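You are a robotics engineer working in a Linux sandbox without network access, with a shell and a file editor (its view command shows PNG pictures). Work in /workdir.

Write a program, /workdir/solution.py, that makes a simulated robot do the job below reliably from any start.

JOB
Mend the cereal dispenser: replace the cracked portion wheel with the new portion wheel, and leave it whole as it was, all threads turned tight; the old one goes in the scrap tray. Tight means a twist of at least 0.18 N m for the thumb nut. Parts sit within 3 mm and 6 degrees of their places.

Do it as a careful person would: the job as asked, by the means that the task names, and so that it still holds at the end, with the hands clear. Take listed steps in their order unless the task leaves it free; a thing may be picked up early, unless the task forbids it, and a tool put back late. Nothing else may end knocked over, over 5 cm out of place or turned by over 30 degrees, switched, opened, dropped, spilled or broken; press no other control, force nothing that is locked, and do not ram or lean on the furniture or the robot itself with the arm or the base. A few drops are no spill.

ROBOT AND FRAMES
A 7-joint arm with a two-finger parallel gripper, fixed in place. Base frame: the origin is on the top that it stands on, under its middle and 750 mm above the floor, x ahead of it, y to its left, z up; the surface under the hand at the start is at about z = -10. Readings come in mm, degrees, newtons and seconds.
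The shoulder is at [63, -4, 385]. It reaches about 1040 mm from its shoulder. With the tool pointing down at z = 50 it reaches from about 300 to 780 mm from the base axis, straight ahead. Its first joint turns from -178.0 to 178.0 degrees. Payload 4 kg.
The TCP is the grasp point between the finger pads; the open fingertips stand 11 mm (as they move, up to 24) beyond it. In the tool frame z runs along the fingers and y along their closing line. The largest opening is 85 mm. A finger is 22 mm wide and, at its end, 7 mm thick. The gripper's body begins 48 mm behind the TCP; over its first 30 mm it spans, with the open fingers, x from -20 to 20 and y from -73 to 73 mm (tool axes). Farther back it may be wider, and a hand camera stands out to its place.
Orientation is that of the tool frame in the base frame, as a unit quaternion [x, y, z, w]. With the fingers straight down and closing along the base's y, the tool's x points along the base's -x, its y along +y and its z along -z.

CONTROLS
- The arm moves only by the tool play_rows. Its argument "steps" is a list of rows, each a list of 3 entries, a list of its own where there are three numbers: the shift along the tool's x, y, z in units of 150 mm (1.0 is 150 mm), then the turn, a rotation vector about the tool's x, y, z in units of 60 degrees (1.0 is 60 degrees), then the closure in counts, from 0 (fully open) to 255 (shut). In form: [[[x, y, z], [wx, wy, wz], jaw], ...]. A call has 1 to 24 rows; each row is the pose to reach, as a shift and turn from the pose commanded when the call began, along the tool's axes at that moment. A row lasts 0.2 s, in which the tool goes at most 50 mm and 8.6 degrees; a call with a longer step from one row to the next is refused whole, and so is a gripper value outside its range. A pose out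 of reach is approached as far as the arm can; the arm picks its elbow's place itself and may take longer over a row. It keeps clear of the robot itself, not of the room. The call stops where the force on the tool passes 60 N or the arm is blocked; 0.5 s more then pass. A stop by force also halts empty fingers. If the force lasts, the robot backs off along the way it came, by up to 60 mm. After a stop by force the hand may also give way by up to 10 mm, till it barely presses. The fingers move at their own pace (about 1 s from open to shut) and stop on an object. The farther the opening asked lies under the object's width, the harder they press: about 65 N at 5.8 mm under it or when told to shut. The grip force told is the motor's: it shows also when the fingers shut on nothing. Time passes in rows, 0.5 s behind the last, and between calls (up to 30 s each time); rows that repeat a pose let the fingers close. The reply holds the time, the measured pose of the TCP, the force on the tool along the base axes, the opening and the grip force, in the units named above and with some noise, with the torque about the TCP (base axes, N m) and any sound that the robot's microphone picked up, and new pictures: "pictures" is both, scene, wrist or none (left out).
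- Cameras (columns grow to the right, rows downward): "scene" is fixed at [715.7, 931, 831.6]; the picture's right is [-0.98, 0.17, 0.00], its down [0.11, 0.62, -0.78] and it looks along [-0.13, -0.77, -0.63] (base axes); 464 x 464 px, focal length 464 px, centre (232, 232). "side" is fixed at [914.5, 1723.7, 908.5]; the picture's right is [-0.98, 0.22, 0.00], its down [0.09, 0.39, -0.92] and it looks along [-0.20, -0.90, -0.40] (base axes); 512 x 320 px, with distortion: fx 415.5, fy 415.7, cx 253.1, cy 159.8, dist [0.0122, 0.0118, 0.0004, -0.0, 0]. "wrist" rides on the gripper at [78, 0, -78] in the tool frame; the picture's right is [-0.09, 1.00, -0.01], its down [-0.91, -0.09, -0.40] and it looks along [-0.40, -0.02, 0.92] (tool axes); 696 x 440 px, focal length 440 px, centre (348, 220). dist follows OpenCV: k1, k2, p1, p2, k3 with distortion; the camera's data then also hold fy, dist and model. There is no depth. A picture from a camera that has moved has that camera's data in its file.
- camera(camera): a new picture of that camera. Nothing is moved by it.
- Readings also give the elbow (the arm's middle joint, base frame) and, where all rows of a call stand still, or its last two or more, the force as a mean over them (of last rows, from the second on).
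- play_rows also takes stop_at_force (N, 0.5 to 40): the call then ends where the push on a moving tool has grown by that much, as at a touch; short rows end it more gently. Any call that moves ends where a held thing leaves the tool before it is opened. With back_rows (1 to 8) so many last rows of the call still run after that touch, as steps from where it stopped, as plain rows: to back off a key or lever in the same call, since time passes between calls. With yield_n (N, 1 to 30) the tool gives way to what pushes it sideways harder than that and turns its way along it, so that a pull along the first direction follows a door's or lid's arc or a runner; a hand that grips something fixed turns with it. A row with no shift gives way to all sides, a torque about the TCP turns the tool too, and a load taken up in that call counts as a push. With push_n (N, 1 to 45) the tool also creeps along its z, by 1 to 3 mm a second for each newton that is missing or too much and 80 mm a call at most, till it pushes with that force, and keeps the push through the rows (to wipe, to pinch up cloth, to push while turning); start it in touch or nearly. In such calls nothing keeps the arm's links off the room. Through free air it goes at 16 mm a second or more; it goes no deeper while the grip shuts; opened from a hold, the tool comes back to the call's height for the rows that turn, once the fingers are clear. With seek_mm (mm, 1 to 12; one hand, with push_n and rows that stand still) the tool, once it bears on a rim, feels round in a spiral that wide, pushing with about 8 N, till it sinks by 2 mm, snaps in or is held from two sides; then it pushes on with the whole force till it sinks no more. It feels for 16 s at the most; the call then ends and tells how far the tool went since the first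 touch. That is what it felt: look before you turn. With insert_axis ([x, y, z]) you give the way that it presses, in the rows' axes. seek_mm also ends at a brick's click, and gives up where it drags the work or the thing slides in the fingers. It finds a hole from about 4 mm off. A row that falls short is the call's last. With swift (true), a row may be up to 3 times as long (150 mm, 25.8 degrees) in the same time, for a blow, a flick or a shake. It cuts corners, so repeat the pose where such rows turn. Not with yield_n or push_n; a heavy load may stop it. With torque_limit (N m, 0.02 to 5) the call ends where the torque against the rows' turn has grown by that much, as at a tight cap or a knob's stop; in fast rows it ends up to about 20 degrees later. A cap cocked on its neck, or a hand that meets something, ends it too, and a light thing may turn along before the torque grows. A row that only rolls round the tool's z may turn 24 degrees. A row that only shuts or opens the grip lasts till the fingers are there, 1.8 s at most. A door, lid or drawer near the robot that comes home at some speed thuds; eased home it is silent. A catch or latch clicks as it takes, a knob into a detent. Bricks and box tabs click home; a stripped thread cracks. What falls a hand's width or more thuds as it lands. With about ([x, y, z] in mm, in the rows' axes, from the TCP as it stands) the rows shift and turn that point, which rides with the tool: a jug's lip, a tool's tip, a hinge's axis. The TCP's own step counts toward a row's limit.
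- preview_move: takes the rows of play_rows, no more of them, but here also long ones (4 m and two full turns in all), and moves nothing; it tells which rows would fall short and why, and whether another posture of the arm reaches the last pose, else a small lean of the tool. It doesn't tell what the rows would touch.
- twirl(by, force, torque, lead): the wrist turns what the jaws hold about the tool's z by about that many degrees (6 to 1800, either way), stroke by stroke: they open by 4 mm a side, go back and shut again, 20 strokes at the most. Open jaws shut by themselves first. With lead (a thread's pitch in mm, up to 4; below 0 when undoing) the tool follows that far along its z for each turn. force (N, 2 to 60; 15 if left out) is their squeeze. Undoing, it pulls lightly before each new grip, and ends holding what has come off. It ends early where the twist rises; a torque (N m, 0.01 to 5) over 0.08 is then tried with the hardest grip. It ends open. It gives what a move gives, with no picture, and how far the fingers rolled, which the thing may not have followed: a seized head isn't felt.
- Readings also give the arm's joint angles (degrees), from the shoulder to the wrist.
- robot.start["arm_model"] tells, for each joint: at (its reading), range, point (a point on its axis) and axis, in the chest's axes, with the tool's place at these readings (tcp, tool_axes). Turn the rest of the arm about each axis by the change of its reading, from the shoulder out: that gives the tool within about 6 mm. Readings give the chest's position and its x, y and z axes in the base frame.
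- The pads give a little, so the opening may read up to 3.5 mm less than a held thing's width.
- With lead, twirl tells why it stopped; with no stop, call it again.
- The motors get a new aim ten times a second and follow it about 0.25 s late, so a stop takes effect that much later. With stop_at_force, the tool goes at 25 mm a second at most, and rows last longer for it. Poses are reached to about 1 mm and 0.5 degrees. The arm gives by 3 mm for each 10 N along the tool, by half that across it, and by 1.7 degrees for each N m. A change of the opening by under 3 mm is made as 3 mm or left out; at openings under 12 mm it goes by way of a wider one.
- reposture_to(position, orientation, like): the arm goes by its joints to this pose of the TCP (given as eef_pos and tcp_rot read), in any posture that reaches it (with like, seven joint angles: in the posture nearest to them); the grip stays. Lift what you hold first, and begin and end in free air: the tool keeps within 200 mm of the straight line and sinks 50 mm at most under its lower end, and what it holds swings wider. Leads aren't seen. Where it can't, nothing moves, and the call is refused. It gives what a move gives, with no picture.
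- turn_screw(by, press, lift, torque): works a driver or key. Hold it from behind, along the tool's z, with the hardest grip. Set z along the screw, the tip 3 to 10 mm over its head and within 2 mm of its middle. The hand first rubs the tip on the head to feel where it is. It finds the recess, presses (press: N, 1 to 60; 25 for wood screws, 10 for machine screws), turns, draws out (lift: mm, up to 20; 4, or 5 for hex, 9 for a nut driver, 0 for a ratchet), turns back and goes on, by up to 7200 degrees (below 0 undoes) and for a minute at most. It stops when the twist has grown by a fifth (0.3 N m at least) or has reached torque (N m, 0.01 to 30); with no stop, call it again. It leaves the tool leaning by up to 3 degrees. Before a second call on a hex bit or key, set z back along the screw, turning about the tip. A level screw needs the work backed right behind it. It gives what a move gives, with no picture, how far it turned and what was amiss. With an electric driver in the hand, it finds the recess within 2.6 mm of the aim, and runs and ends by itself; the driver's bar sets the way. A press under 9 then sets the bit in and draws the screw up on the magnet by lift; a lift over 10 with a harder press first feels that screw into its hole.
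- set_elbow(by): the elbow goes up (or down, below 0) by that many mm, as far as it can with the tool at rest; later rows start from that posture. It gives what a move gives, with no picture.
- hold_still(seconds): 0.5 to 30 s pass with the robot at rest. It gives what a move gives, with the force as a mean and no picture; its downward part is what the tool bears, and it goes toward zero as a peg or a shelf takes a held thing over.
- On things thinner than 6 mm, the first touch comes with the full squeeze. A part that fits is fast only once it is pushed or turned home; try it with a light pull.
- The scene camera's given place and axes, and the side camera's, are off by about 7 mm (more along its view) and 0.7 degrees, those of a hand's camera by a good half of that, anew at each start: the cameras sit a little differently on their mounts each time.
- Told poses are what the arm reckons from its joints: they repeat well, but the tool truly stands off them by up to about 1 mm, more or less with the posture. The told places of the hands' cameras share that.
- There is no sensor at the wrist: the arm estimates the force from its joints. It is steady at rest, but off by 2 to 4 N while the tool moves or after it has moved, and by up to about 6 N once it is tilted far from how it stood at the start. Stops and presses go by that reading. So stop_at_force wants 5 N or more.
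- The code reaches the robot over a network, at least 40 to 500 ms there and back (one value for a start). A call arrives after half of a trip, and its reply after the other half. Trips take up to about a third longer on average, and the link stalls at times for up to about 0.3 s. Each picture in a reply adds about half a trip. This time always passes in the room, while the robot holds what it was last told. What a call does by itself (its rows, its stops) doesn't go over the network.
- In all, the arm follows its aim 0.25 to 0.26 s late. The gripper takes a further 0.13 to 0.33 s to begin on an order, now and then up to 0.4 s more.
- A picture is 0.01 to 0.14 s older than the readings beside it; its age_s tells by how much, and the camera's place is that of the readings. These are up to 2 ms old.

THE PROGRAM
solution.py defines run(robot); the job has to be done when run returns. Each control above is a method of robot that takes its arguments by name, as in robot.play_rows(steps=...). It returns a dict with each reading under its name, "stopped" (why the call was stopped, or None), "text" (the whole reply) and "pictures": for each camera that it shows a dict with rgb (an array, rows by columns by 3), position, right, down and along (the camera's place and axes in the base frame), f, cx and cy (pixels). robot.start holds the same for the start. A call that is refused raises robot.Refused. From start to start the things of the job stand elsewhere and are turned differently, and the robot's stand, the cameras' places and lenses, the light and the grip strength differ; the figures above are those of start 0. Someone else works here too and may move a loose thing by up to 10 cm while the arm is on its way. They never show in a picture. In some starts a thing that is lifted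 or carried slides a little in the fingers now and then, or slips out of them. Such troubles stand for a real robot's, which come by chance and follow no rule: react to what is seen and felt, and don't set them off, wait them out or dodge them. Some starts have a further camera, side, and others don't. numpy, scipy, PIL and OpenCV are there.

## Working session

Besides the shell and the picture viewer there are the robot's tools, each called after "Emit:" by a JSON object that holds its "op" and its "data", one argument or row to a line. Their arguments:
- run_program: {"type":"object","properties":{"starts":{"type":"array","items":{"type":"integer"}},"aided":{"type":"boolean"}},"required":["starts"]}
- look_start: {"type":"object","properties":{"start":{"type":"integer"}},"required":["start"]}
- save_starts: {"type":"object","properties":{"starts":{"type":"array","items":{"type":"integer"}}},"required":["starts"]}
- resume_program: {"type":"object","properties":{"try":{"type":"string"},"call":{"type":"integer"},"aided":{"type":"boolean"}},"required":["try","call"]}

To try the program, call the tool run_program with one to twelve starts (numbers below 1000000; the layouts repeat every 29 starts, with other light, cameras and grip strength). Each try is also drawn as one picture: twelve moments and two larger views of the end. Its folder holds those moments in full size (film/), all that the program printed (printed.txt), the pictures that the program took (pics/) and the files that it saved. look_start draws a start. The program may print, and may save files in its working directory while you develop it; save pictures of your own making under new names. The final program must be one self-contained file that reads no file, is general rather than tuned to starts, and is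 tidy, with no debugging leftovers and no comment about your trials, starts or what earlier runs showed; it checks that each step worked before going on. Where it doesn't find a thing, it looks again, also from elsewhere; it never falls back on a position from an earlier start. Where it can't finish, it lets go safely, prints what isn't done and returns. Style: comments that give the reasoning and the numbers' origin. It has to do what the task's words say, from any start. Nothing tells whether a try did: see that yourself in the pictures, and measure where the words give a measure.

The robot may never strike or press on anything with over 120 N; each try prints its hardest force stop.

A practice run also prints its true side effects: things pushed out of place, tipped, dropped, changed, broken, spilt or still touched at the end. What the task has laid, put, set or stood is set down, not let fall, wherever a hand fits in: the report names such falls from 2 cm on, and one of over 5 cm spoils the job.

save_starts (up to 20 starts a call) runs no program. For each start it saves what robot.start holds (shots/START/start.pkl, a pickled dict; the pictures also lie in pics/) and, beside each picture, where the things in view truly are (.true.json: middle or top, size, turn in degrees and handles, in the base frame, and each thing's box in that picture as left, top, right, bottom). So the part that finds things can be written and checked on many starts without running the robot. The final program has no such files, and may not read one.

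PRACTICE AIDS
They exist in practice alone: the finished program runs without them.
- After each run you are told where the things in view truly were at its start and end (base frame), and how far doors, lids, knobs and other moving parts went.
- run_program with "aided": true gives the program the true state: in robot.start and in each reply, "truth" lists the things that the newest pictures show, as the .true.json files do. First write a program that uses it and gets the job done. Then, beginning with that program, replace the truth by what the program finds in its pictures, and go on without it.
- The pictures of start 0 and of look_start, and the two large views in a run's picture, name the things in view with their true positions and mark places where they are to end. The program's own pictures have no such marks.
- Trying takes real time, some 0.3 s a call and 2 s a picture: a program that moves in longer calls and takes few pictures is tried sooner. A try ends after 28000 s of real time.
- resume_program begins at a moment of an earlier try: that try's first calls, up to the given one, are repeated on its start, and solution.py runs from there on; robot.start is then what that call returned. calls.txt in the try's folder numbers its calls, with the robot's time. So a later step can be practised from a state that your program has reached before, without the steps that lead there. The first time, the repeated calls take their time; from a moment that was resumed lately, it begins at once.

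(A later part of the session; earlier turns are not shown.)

View /workdir/v/m.png

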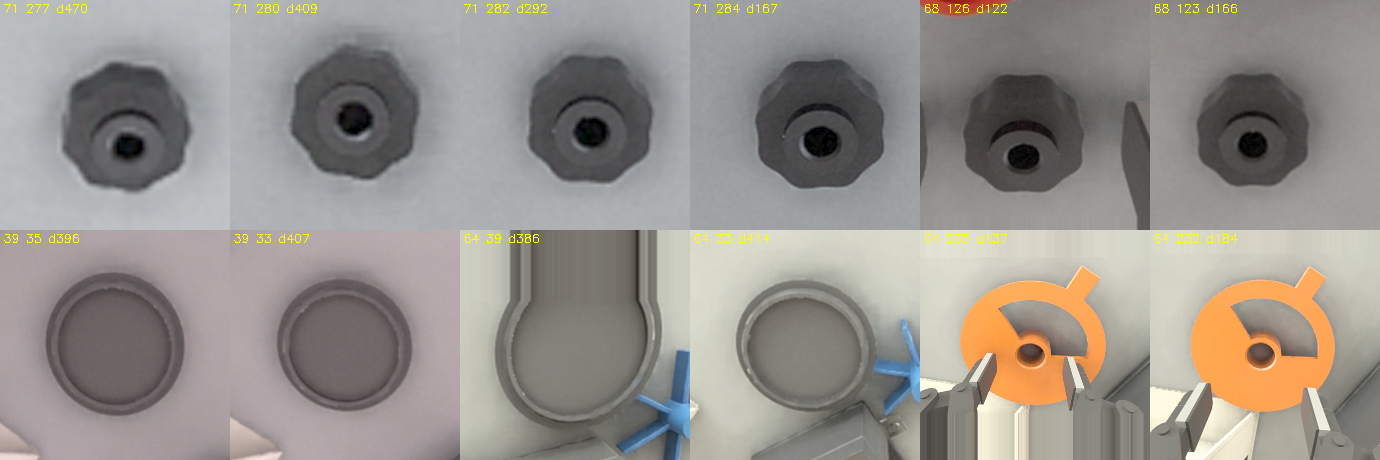

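```bash
cd /workdir && wc -l src/*.py && cat build.sh && cat dev/harness.py && cat src/00_head.py src/10_geometry.py src/20_shapes.py src/25_parts.py
```

```text
    9 src/00_head.py
   95 src/10_geometry.py
  115 src/20_shapes.py
   67 src/25_parts.py
   78 src/30_view.py
  172 src/35_eye.py
  159 src/40_arm.py
   95 src/50_table.py
  410 src/60_hand.py
  309 src/70_job.py
 1509 total
#!/bin/bash
# dev build: sources + harness (+ optional extra line)
cat /workdir/src/*.py /workdir/dev/harness.py > /workdir/solution.py && echo "$1" >> /workdir/solution.py && python3 -m py_compile /workdir/solution.py && echo built


# ---- development harness
import pickle, traceback, time as _time
np.set_printoptions(suppress=True, precision=2, linewidth=170)
class _Tap:
    def __init__(s, robot):
        s._r = robot; s.start = robot.start; s.Refused = robot.Refused; s.log = [('start', {}, robot.start)]
        s.truth = {t['name']: t for t in robot.start.get('truth', [])}
    def __getattr__(s, name):
        def call(**kw):
            if name == 'play_rows' and DUE and len(kw['steps']) > 6:
                part = DUE.pop(); st = kw['steps']; k = int(RNG.integers(1, len(st) - 2)); w = s.log[-1][2].get('width', 30)
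                jaw = int(255 * (1 - (w + 3.5) / 85))
                s._r.play_rows(steps=st[:k] + [[a, b, jaw] for a, b, _ in st[k:k + 3]])
                r = dict(s._r.play_rows(steps=[[[0, 0, 0], [0, 0, 0], jaw]] * 3))
                r = dict(s._r.play_rows(steps=[[[0, 0, 0], [0, 0, 0], 255]]), stopped='test drop of %s in row %d of %d' % (part.name, k, len(st)))
            else:
                r = getattr(s._r, name)(**kw)
            s.log.append((name, kw, r))
            s.truth.update({t['name']: t for t in r.get('truth', []) or []})
            for line in r['text'].split('\n'):
                if line.startswith(('sound', 'heard')) or 'out of reach' in line: print('   [%d] %s' % (len(s.log) - 1, line[:200]))
            if r['stopped'] and 'grew' not in r['stopped'] and 'stop_at_force' not in kw: print('   [%d] t=%.0f STOP %s' % (len(s.log) - 1, r['time'], r['stopped'][:90]))
            return r
        return call
_run = run
DUE = []; DROPS = {}; CARRIES = {}
_travel = Hand.travel
def _travel2(self, tool):
    if self.held and norm((tool - self.arm.pose)[:2, 3]) > 60:
        n = CARRIES[self.held.name] = CARRIES.get(self.held.name, 0) + 1
        if n in DROPS.get(self.held.name, ()): DUE.append(self.held)
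    try: _travel(self, tool)
    finally: DUE.clear()
Hand.travel = _travel2
TRACE = []; DATA = True
def trace(*a):
    TRACE.append((len(TAP.log) - 1,) + tuple(x.name if isinstance(x, Part) else np.array(x) if isinstance(x, np.ndarray) else x for x in a))
def dbg(*a):
    print('   [%d] t=%.0f' % (len(TAP.log) - 1, TAP.log[-1][2].get('time', -1)), *a)
def run(robot):
    global TAP, RNG
    RNG = np.random.default_rng(int(robot.start['pictures']['wrist']['rgb'].sum()))
    TAP = _Tap(robot); t0 = _time.time()
    try:
        _run(TAP)
    except Exception:
        print('CRASH', traceback.format_exc().strip().split('\n')[-1][:120]); open('crash.txt', 'w').write(traceback.format_exc())
    print('real %.0f s, cpu %.0f, calls %d' % (_time.time() - t0, _time.process_time(), len(TAP.log) - 1)); pickle.dump(TRACE, open('trace.pkl', 'wb'))
    log = []
    for n, kw, r in TAP.log:
        r = dict(r); r['pictures'] = {k: {a: b for a, b in p.items() if a != 'rgb'} for k, p in (r.get('pictures') or {}).items()}
        log.append((n, kw, r))
    pickle.dump(log, open('log.pkl', 'wb'))
from contextlib import suppress
from dataclasses import dataclass
from functools import partial
from itertools import chain, islice, product

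import cv2
import numpy as np
from numpy.linalg import inv, norm
from scipy.spatial.transform import Rotation


# ---------------------------------------------------------------- geometry

def frame(position=(0, 0, 0), rotation=None):
    """A rigid pose as a 4 x 4 matrix."""
    pose = np.eye(4)
    pose[:3, 3] = position
    if rotation is not None:
        pose[:3, :3] = rotation
    return pose


def turn(degrees):
    """The rotation matrix of a rotation vector in degrees."""
    return Rotation.from_rotvec(np.radians(degrees)).as_matrix()


def turn_of(rotation):
    """The rotation vector, in degrees, of a rotation matrix or a pose."""
    return np.degrees(Rotation.from_matrix(rotation[:3, :3]).as_rotvec())


def upright(xy, z, yaw=0.0):
    """The pose of a thing that stands with its foot at the height z."""
    return frame((xy[0], xy[1], z), turn((0, 0, yaw)))


def pointing_down(xy, z, yaw):
    """The pose of the tool with its fingers down and its camera toward the heading yaw."""
    return upright(xy, z, yaw) @ frame(rotation=turn((180, 0, 0)))


def shifted(pose, x=0.0, y=0.0, z=0.0):
    return frame((x, y, z)) @ pose


def nudged(pose, change):
    """The pose moved in its own axes by three shifts (mm) and a rotation vector (degrees)."""
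    return pose @ frame(change[:3], turn(change[3:6]))


def change_of(start, end):
    """The nudge that takes one pose to another."""
    step = inv(start) @ end
    return np.r_[step[:3, 3], turn_of(step)]


def carried(pose, points):
    return points @ pose[:3, :3].T + pose[:3, 3]


def heading(vector):
    return float(np.degrees(np.arctan2(vector[1], vector[0])))


def toward(degrees):
    angle = np.radians(degrees)
    return np.stack([np.cos(angle), np.sin(angle)], axis=-1)


def yaw_of(pose):
    return heading(pose[:, 0])


def tilt_of(pose):
    return float(np.degrees(np.arccos(np.clip(pose[2, 2], -1, 1))))


def wrapped(angle, period=360.0):
    return (angle + period / 2) % period - period / 2


def unit(vectors):
    return vectors / np.maximum(norm(vectors, axis=-1, keepdims=True), 1e-9)


def raised(places, z):
    """Points in space from places given as x, y."""
    return np.concatenate([places, np.full((*np.shape(places)[:-1], 1), z)], axis=-1)


def grid(middle, reach, step):
    """The places of a square grid round middle; x grows along its rows."""
    line = np.arange(-(reach // step), reach // step + 1) * step
    return np.stack(np.meshgrid(line, line), axis=-1) + np.asarray(middle)[:2]


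def outlines(mask):
    return cv2.findContours(np.uint8(mask), cv2.RETR_EXTERNAL, cv2.CHAIN_APPROX_NONE)[0]


def paint(image, loops):
    """Sets to 1 what the loops enclose; they are given in pixels, fractions included."""
    cv2.fillPoly(image, [np.int32(np.clip(loop, -1e5, 1e5) * 16) for loop in loops], 1, shift=4)


# ---------------------------------------------------------------- the parts

def arc(radius, first=0.0, last=360.0):
    """Points of a circle, or of a part of one, 3 mm or 10 degrees apart at most."""
    sweep = abs(last - first)
    count = max(int(sweep / 10), int(np.radians(sweep) * radius / 3))
    return radius * toward(np.linspace(first, last, count, endpoint=sweep < 360))


def bar(angle, near, far, width):
    """A rectangle that runs outward along the heading angle."""
    corners = np.array([(near, -width / 2), (far, -width / 2), (far, width / 2), (near, width / 2)])
    return corners @ turn((0, 0, angle))[:2, :2].T


class Shape:
    """A body of upright prisms, each given as (low, high, outer loop, holes ...).

    mark is the radius of a bore or a cap in the middle of its top.
    """

    CELL, HALF = 0.5, 100.0
    SHOWS = 1.0  # the share of the outline that can be expected to show

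    def __init__(self, *prisms, mark=0.0):
        self.prisms = prisms
        size = int(2 * self.HALF / self.CELL)
        self.top = np.full((size, size), -np.inf, np.float32)
        self.bottom = np.full((size, size), np.inf, np.float32)
        rows = []
        for low, high, *loops in prisms:
            cover = np.zeros((size, size), np.uint8)
            paint(cover, [(loop + self.HALF) / self.CELL for loop in loops])
            self.top[cover > 0] = np.maximum(self.top[cover > 0], high)
            self.bottom[cover > 0] = np.minimum(self.bottom[cover > 0], low)
            for loop in [loops[0]] + [hole[::-1] for hole in loops[1:]]:
                rows += self.edges(loop, low, high)
        self.points, self.along, self.face_a, self.face_b = np.array(rows).transpose(1, 0, 2)
        self.height = self.points[:, 2].max()
        self.level = self.points[:, 2].mean()
        self.radius = norm(self.points[:, :2], axis=1).max()
        inward = -raised(arc(1), 0)[:36 if mark else 0]
        self.mark = np.array([(0, 0, self.height) - mark * inward, np.cross(inward, (0, 0, 1)), inward])

    @staticmethod
    def edges(loop, low, high):
        """Points on a prism's edges, each with the edge's direction and its two faces' normals."""
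        sides = np.roll(loop, -1, axis=0) - loop
        along = raised(unit(sides), 0)
        out = np.cross(along, (0, 0, 1))
        rows = []
        for i, (corner, side) in enumerate(zip(loop, sides)):
            count = max(1, int(norm(side) / 2))
            for share in (np.arange(count) + 0.5) / count:
                for z, up in ((low, -1), (high, 1)):
                    rows.append(((*(corner + share * side), z), along[i], out[i], (0, 0, up)))
            for z in np.arange(low + 2, high - 1.9, 2):
                rows.append(((*corner, z), (0, 0, 1), out[i - 1], out[i]))
        return rows

    def contains(self, points):
        cell = np.rint((points[..., :2] + self.HALF) / self.CELL)
        column, row = np.moveaxis(np.clip(cell, 0, len(self.top) - 1).astype(int), -1, 0)
        return (self.bottom[row, column] < points[..., 2]) & (points[..., 2] < self.top[row, column])

    def outline(self, eye):
        """The edge points that stand against the background as seen from eye,
        with their directions along the edge and out of the body."""
        ray = unit(self.points - eye)
        keep = (ray * self.face_a).sum(1) * (ray * self.face_b).sum(1) < 0
        points, along, ray = self.points[keep], self.along[keep], ray[keep]
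        out = unit(np.cross(along, ray))
        out *= np.sign((out * (self.face_a + self.face_b)[keep]).sum(1))[:, None]
        span = np.hypot(2 * self.radius, self.height)
        line = points + np.arange(-span, span, 1.5)[:, None, None] * ray
        free = ~(self.contains(line + 0.9 * out) | self.contains(line + 2.5 * out)).any(0)
        return np.hstack([[points[free], along[free], out[free]], self.mark])

    def pattern(self, project, size):
        """A filter that answers where the body stands out; project gives its points' places in it."""
        inside = np.zeros((size, size), np.uint8)
        for low, high, *loops in self.prisms:
            for z in np.linspace(low, high, int((high - low) / 4) + 2):
                paint(inside, [project(raised(loop, z)) for loop in loops])
        return contrast(inside, 4)


class Bands:
    """A clear tube, of which only the dark bands round its two ends show well."""

    SHOWS = 0.75  # they fade against the dispenser's dark base

    def __init__(self, radius, height, band):
        self.radius, self.height, self.level = radius, height, height - band / 2
        self.rims = ((0, -1), (band, 1), (height - band, -1), (height, 1))

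    def outline(self, eye):
        ring = arc(self.radius)
        ring = ring[np.abs((unit(eye - raised(ring, self.height / 2))[:, :2] * unit(ring)).sum(1)) > 0.12]
        along = np.cross((0, 0, 1), unit(raised(ring, 0)))
        return np.hstack([[raised(ring, z), along, raised(0 * ring, up)] for z, up in self.rims])

    def pattern(self, project, size):
        inside = np.zeros((size, size), np.uint8)
        ring = project(raised(arc(self.radius), self.level))
        cv2.polylines(inside, [np.int32(ring * 16)], True, 1, shift=4)
        return contrast(inside, 2)


def contrast(inside, border):
    """The filter for the mean inside a mask less the mean in a border round it."""
    around = cv2.dilate(inside, np.ones((3, 3), np.uint8), iterations=border) - inside
    return np.float32(inside / inside.sum() - around / around.sum())


def dark(rgb):
    return -rgb.max(-1)


def white(rgb):
    return rgb.min(-1)


def red(rgb):
    return rgb[..., 0] - (rgb[..., 1] + rgb[..., 2]) / 2


def blue(rgb):
    return rgb[..., 2] - rgb[..., 0]


def yellow(rgb):
    return rgb[..., :2].min(-1) - rgb[..., 2] - np.maximum(rgb[..., 0] - 1.5 * rgb[..., 1], 0) / 2


@dataclass(eq=False)
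class Part:
    """One thing of the job. Lengths are nominal; the dispenser's own scale multiplies them."""

    name: str
    shape: Shape
    colour: callable  # what is higher on the part than around it
    period: float = 0  # the turn after which it looks the same; 0 if it is round
    seat: float = 0  # height of its foot over the table when it is in its place
    entry: float = 0  # how far over the seat it first meets the dispenser
    width: float = 0  # where it is gripped
    depth: float = 0  # how far the fingertips go down beside it
    wall: float = 0  # how far from its axis it is gripped
    pose: np.ndarray = None  # where it was last seen or left
    home: np.ndarray = None  # where it belongs


def lobed(radius, depth, lobes):
    angles = np.arange(0, 360, 5)
    return (radius + depth * np.cos(np.radians(lobes * angles)))[:, None] * toward(angles)


def make_parts():
    """The parts in the order in which they come off, then the new wheel and the fixed cup that holds it.

    The measures were taken from close pictures of them.
    """
    wheel = Shape((0, 52.2, arc(12.1)), *[(0.6, 23.9, bar(angle, 10, 53.6, 3.9)) for angle in range(0, 360, 60)],
                  mark=4.6)
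    window = np.r_[arc(53.2, 30, 150), arc(19.2, 150, 30)]
    baffle = Shape((0.5, 4.2, arc(66.6), window), (0.5, 4.2, bar(90, 60, 84, 15)), (0.5, 9.2, arc(62.3), arc(53.2)),
                   (0.5, 20.1, arc(19.2)), mark=13.4)
    stirrer = Shape((0.2, 20.1, arc(12.15)), *[(1.9, 6.4, bar(angle, 10, 43.8, 3.9)) for angle in (0, 120, 240)],
                    mark=4.5)
    cup = Shape((0, 26.1, arc(62.7), arc(56.5)), *[(0, 35.9, bar(90, 70.2, 84, 6.6) + (x, 0)) for x in (-12.6, 12.6)])
    return [
        Part("lid", Shape((7.3, 11.1, arc(65.9)), (12, 32, arc(13)), mark=13), dark, 0, 222, 8, 26, 15),
        Part("hopper", Bands(64, 110, 5), dark, 0, 120, 9, 4, 30, 62),
        Part("thumb nut", Shape((3.7, 15, lobed(15.7, 0.57, 8))), dark, 45, 162.3, 11, 32, 12),
        Part("stirrer", stirrer, white, 120, 142, 31, 24, 10),
        Part("baffle plate", baffle, red, 360, 116, 26, 38, 12),
        Part("cracked wheel", wheel, yellow, 60, 90, 83, 24, 20),
        Part("new wheel", wheel, blue, 60, 90, 83, 24, 20),
        Part("cup", cup, white, 360, 90),
    ]
```

```bash
cd /workdir && cat src/30_view.py src/35_eye.py
```

```text
# ---------------------------------------------------------------- seeing

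class View:
    """A picture together with the camera that took it."""

    def __init__(self, picture):
        axes = np.column_stack([picture["right"], picture["down"], picture["along"]])
        self.told = self.pose = frame(picture["position"], Rotation.from_matrix(axes).as_matrix())
        self.rgb = np.float32(picture["rgb"])
        self.focal = np.array([picture["f"], picture.get("fy", picture["f"])])
        self.centre = np.array([picture["cx"], picture["cy"]]) - 0.5  # counted from a pixel's middle
        self.bend = picture.get("dist", (0, 0))[:2]  # the further terms stay under a pixel
        self.open = np.ones(self.rgb.shape[:2], np.float32)
        self.channels = {}

    def channel(self, colour):
        if colour not in self.channels:
            self.channels[colour] = cv2.GaussianBlur(colour(self.rgb), (0, 0), 0.9)
        return self.channels[colour]

    def pixels(self, points, pose=None):
        seen = carried(inv(self.pose if pose is None else pose), points)
        flat = seen[..., :2] / np.maximum(seen[..., 2:], 1e-3)
        spread = np.minimum((flat ** 2).sum(-1, keepdims=True), 1.5)
        return flat * (1 + self.bend[0] * spread + self.bend[1] * spread ** 2) * self.focal + self.centre

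    def hide_fingers(self, tool, width):
        """Marks the pixels that the fingers cover: a pad 22 by 7 mm, and the wider link behind it."""
        cover = np.zeros(self.open.shape, np.uint8)
        tip = finger_tip(width)
        for side in (-1, 1):
            corners = np.array([(x, side * (width / 2 + y), tip + z) for x in (-12, 12)
                                for y, z in ((-0.8, 1.5), (9, 1.5), (20, -14), (24, -60), (-0.8, -60))])
            paint(cover, [cv2.convexHull(np.float32(self.pixels(carried(tool, corners))))[:, 0]])
        self.open = np.float32(1 - cover)

    def level(self, image, cells, z):
        """The image as it lies on the level z, at an array of x, y cells."""
        return sample(image, self.pixels(raised(cells, z)))


def sample(image, pixels):
    """The image's values at a two-dimensional array of pixels; 0 outside it."""
    pixels = np.float32(np.clip(pixels, -9, 9999))
    return cv2.remap(image, pixels[..., 0], pixels[..., 1], cv2.INTER_LINEAR)


def dispenser_guesses(views):
    """Likely places of the dispenser in pictures from afar, the likeliest first.

    From the side it is a dark lid over an orange band over a white cup on a dark base.
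    """
    places = grid((300, 0), 850, 10)
    places = places[(np.abs(norm(places - BASE, axis=-1) - 520) < 300) & (unit(places - BASE)[..., 0] > -0.25)]
    total = np.zeros(len(places))
    for view in views:
        rgb = cv2.GaussianBlur(view.rgb, (0, 0), 0.8) / np.median(view.rgb.reshape(-1, 3), axis=0)
        offset = view.pose[:2, 3] - places
        facing = np.degrees(np.arctan2(offset[:, 1], offset[:, 0]))[:, None]
        front, all_round = facing + np.linspace(-70, 70, 9), facing + np.arange(0, 360, 30)
        best = np.zeros(len(places))
        for scale in (0.88, 0.92, 0.96, 1.0, 1.04):  # covers the sizes and the table's height
            def ring(radius, z, angles):
                return view.level(rgb, places[:, None] + scale * radius * toward(angles), scale * z)
            band, cup = ring(63, 122, front), ring(64, 103, front)
            lid, base = ring(48, 234, all_round), ring(76, 88, front)
            bright = np.maximum(white(cup), 0.05)
            signs = (red(band) / (band.max(-1) + 0.1) / 0.4, (bright - base.max(-1)) / (bright + 0.2) / 0.5,
                     (1 - lid.max(-1)) / 0.5, 1 - np.ptp(lid, axis=-1) / 0.3, 1 - red(cup) / bright)
            best = np.maximum(best, np.prod([np.clip(sign, 0, 1).mean(1) for sign in signs], axis=0))
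        total += best
    guesses = []
    while len(guesses) < 4 and total.max() > 0:
        guesses.append(places[total.argmax()])
        total[norm(places - guesses[-1], axis=1) < 120] = 0
    return guesses


def robust_solution(misses, start, tolerance):
    """The unknowns that bring the misses (pixels) nearest to 0, ignoring those far over tolerance.

    The unknowns are counted in their expected spreads round 0. Neighbouring edge
    points err together, so each counts as if it were good to only 2 pixels.
    """
    unknowns, steps = np.array(start, float), np.eye(len(start))
    for _ in range(6):
        miss = misses(unknowns)
        slopes = np.array([misses(unknowns + 1e-3 * step) - miss for step in steps]) / 1e-3
        weighted = slopes / (1 + (miss / tolerance) ** 2) ** 2 / 2 ** 2
        unknowns -= np.linalg.solve(weighted @ slopes.T + steps, weighted @ miss + unknowns)
    return unknowns


class Match:
    """A part's outline in a view, and the strongest edge within reach pixels of each of its points."""

    def __init__(self, view, part, pose, scale, reach):
        def project(points):
            return view.pixels(carried(pose, scale * points))
        points, along, out = part.shape.outline(carried(inv(pose), view.pose[:3, 3]) / scale)
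        pixels = project(points)
        tangent = unit(project(points + 0.3 * along) - pixels)
        normal = tangent[:, ::-1] * (1, -1)
        normal *= np.sign((normal * (project(points + 0.3 * out) - pixels)).sum(1))[:, None]
        offsets = np.arange(-reach - 1, reach + 1.1, 0.5)
        line = pixels[:, None] + offsets[:, None] * normal[:, None]
        image = view.channel(part.colour)
        profile = sum(sample(image, line + aside * tangent[:, None]) for aside in (-2, 0, 2)) / 3
        free = sample(view.open, line) > 0.99
        fall = (profile[:, :-2] - profile[:, 2:]) * (free[:, :-2] & free[:, 2:])
        rows, peak = np.arange(len(fall)), fall[:, 1:-1].argmax(1) + 1
        before, top, after = (fall[rows, peak + i] for i in (-1, 0, 1))
        offset = offsets[peak + 1] + 0.25 * (before - after) / np.minimum(before - 2 * top + after, -1e-6)
        visible = free[:, np.abs(offsets) <= 2].all(1)
        found = visible & (top > 1.5) & (top >= before) & (top >= after) & (before * after > 0)
        self.view, self.points, self.normal = view, points[found], normal[found]
        self.pixels = (pixels + offset[:, None] * normal)[found]
        self.visible = visible.mean()
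        self.support = (found & (np.abs(offset) < 1.6)).sum() / max(part.shape.SHOWS * visible.sum(), 30)

    def misses(self, pose, scale, camera=None):
        pixels = self.view.pixels(carried(pose, scale * self.points), camera)
        return ((pixels - self.pixels) * self.normal).sum(1)


class Eye:
    """Finds the parts in the hand camera's pictures."""

    # How far a first guess may be off: mm along and degrees about the part's axes.
    STANDING = np.array((8, 8, 0.6, 0.1, 0.1, 8))  # upright on a known level
    ROUGH = np.array((15, 15, 15, 0, 0, 8))  # before the table's height and the scale are known
    LOOSE = np.array((5, 5, 5, 6, 6, 8))  # on its seat, but perhaps not fully home
    ASKEW = np.array((10, 10, 12, 12, 12, 16))  # fallen onto something
    # Between the pads a part can slide and swivel, but hardly move along their closing line.
    HELD = np.array((4, 0.3, 4, 0.5, 6, 6))
    # Edges of the background support an outline to about 0.3; those of the part itself to 0.7 or more.
    SURE, PLAIN, CERTAIN = 0.55, 0.7, 0.8
    GRAIN = 5.0  # grey levels by which a plain surface varies

    def __init__(self):
        self.scale, self.table = 0.98, -5.0  # the middles of their ranges, until they are measured
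        self.fault = np.eye(4)  # the camera's true place, counted from the one told

    def level(self, height):
        """The z of a nominal height over the table."""
        return self.table + self.scale * height

    def fit(self, view, part, pose, slack, pivot=None):
        """Draws a pose onto the edges in the view. Gives it with the share of the outline that fits.

        The slack is counted in the axes of pivot, by default those of the part's top.
        """
        if pivot is None:
            pivot = pose @ frame((0, 0, part.shape.height * self.scale))
        slack = np.r_[slack[:5], slack[5] if part.period else 0]

        def posed(unknowns):
            return nudged(pivot, unknowns * slack) @ inv(pivot) @ pose
        unknowns = np.zeros(6)
        widest = slack[0] * view.focal[0] / norm((pivot - view.pose)[:3, 3])
        for reach in np.rint(np.geomspace(max(widest, 6), 2.6, 5)):
            match = Match(view, part, posed(unknowns), self.scale, reach)
            unknowns = robust_solution(lambda u: match.misses(posed(u), self.scale), unknowns, reach / 2)
        match = Match(view, part, posed(unknowns), self.scale, 6)
        return posed(unknowns), match.support * min(match.visible / 0.3, 1)

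    def candidates(self, view, part, middle, z, reach):
        """Upright poses round middle at which the part's colour fills its shape best."""
        eye, level = view.pose[:3, 3], z + part.shape.level * self.scale
        margin = 2 * int(part.shape.radius / 2 + 15)
        cells = grid(middle, reach + margin, 2.0)
        image = view.level(view.channel(part.colour), cells, level)
        seen = view.level(view.open, cells, level) > 0.99
        if not seen.any():
            return []
        image[~seen] = np.median(image[seen])

        def score(yaw):
            """A correlation from -1 to 1, so that a pale part counts as much as bold clutter."""
            def project(points):
                ray = carried(upright(middle, z, yaw), self.scale * points) - eye
                return (eye[:2] + ray[:, :2] * (level - eye[2]) / ray[:, 2:] - middle[:2] + margin) / 2.0
            pattern = part.shape.pattern(project, margin + 1) / 2
            mean, square = (cv2.filter2D(image ** power, -1, np.abs(pattern)) for power in (1, 2))
            return cv2.filter2D(image, -1, pattern) / np.sqrt(square - mean ** 2 + self.GRAIN ** 2)
        yaws = np.arange(0, max(part.period, 1), 7.5)
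        scores = [score(yaw) for yaw in yaws]
        best, turned = np.max(scores, axis=0), yaws[np.argmax(scores, axis=0)]
        best[(norm(cells - middle[:2], axis=-1) > reach) | (best < cv2.dilate(best, np.ones((15, 15))))] = 0
        peaks = [np.unravel_index(i, best.shape) for i in np.argsort(-best, axis=None)[:40]]
        return [upright(cells[i], z, turned[i]) for i in peaks if best[i] > max(0.1, 0.4 * best.max())]

    def guesses(self, view, part, middle, z, reach, slack):
        """First guesses for fit. Where the slack is more than it bridges, they come at several heights and tilts."""
        rises = slack[2] * np.array((0, -1.5, 1.5) if slack[2] > 10 else (0,))
        tilts = [(0, 0), *(2 * slack[3] * toward(np.arange(0, 360, 60)) if slack[3] > 10 else ())]
        for rise in rises:
            for pose in self.candidates(view, part, middle, z + rise, reach)[:40 // len(tilts)]:
                yield from (nudged(pose, (0, 0, 0, *tilt, 0)) for tilt in tilts)

    def find(self, view, part, middle, z, reach, slack=STANDING, least=SURE, possible=lambda pose: True):
        """The part's pose if it shows within reach of middle with its foot near z, else None."""
        best = None
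        for guess in self.guesses(view, part, middle, z, reach, slack):
            pose, support = self.fit(view, part, guess, slack)
            if support > least and possible(pose):
                best, least = pose, support
            if least > self.CERTAIN:
                break
        self.last = least
        return best

    def calibrate(self, sightings):
        """Measures the camera's fault, the table's height and the dispenser's scale.

        They are what makes seated parts, seen from several sides, come out at the same place.
        sightings holds (part, view, pose found in it). Gives the parts' poses, or None if they don't agree.
        """
        parts = list(dict.fromkeys(part for part, _, _ in sightings))
        firsts = {part: pose for part, _, pose in sightings}

        def unpack(unknowns):
            # The spreads of the fault follow the task's figures for a hand camera.
            fault = nudged(np.eye(4), unknowns[:6] * (3.5, 3.5, 8, 0.35, 0.35, 0.35))
            table, scale = -5 + 6 * unknowns[6], 0.98 + 0.04 * unknowns[7]
            poses = {part: upright(firsts[part][:2, 3] + 30 * own[:2], table + scale * part.seat,
                                   yaw_of(firsts[part]) + 10 * own[2] * bool(part.period))
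                     for part, own in zip(parts, unknowns[8:].reshape(-1, 3))}
            return fault, table, scale, poses

        def misses(unknowns):
            fault, _, scale, poses = unpack(unknowns)
            return np.concatenate([match.misses(poses[part], scale, match.view.told @ fault)
                                   for part, match in matches])
        unknowns = np.zeros(8 + 3 * len(parts))
        matches = [(part, Match(view, part, pose, self.scale, 3)) for part, view, pose in sightings]
        for tolerance in (40, 8, 2):
            unknowns = robust_solution(misses, unknowns, tolerance)
        for reach in (4, 2, 0):
            self.fault, self.table, self.scale, poses = unpack(unknowns)
            for _, view, _ in sightings:
                view.pose = view.told @ self.fault
            if reach:
                matches = [(part, Match(view, part, poses[part], self.scale, reach)) for part, view, _ in sightings]
                unknowns = robust_solution(misses, unknowns, reach / 2)
        supports = [Match(view, part, poses[part], self.scale, 6).support for part, view, _ in sightings]
        trace("calibrate", np.array(supports))
        return poses if np.median(supports) > self.SURE else None
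```

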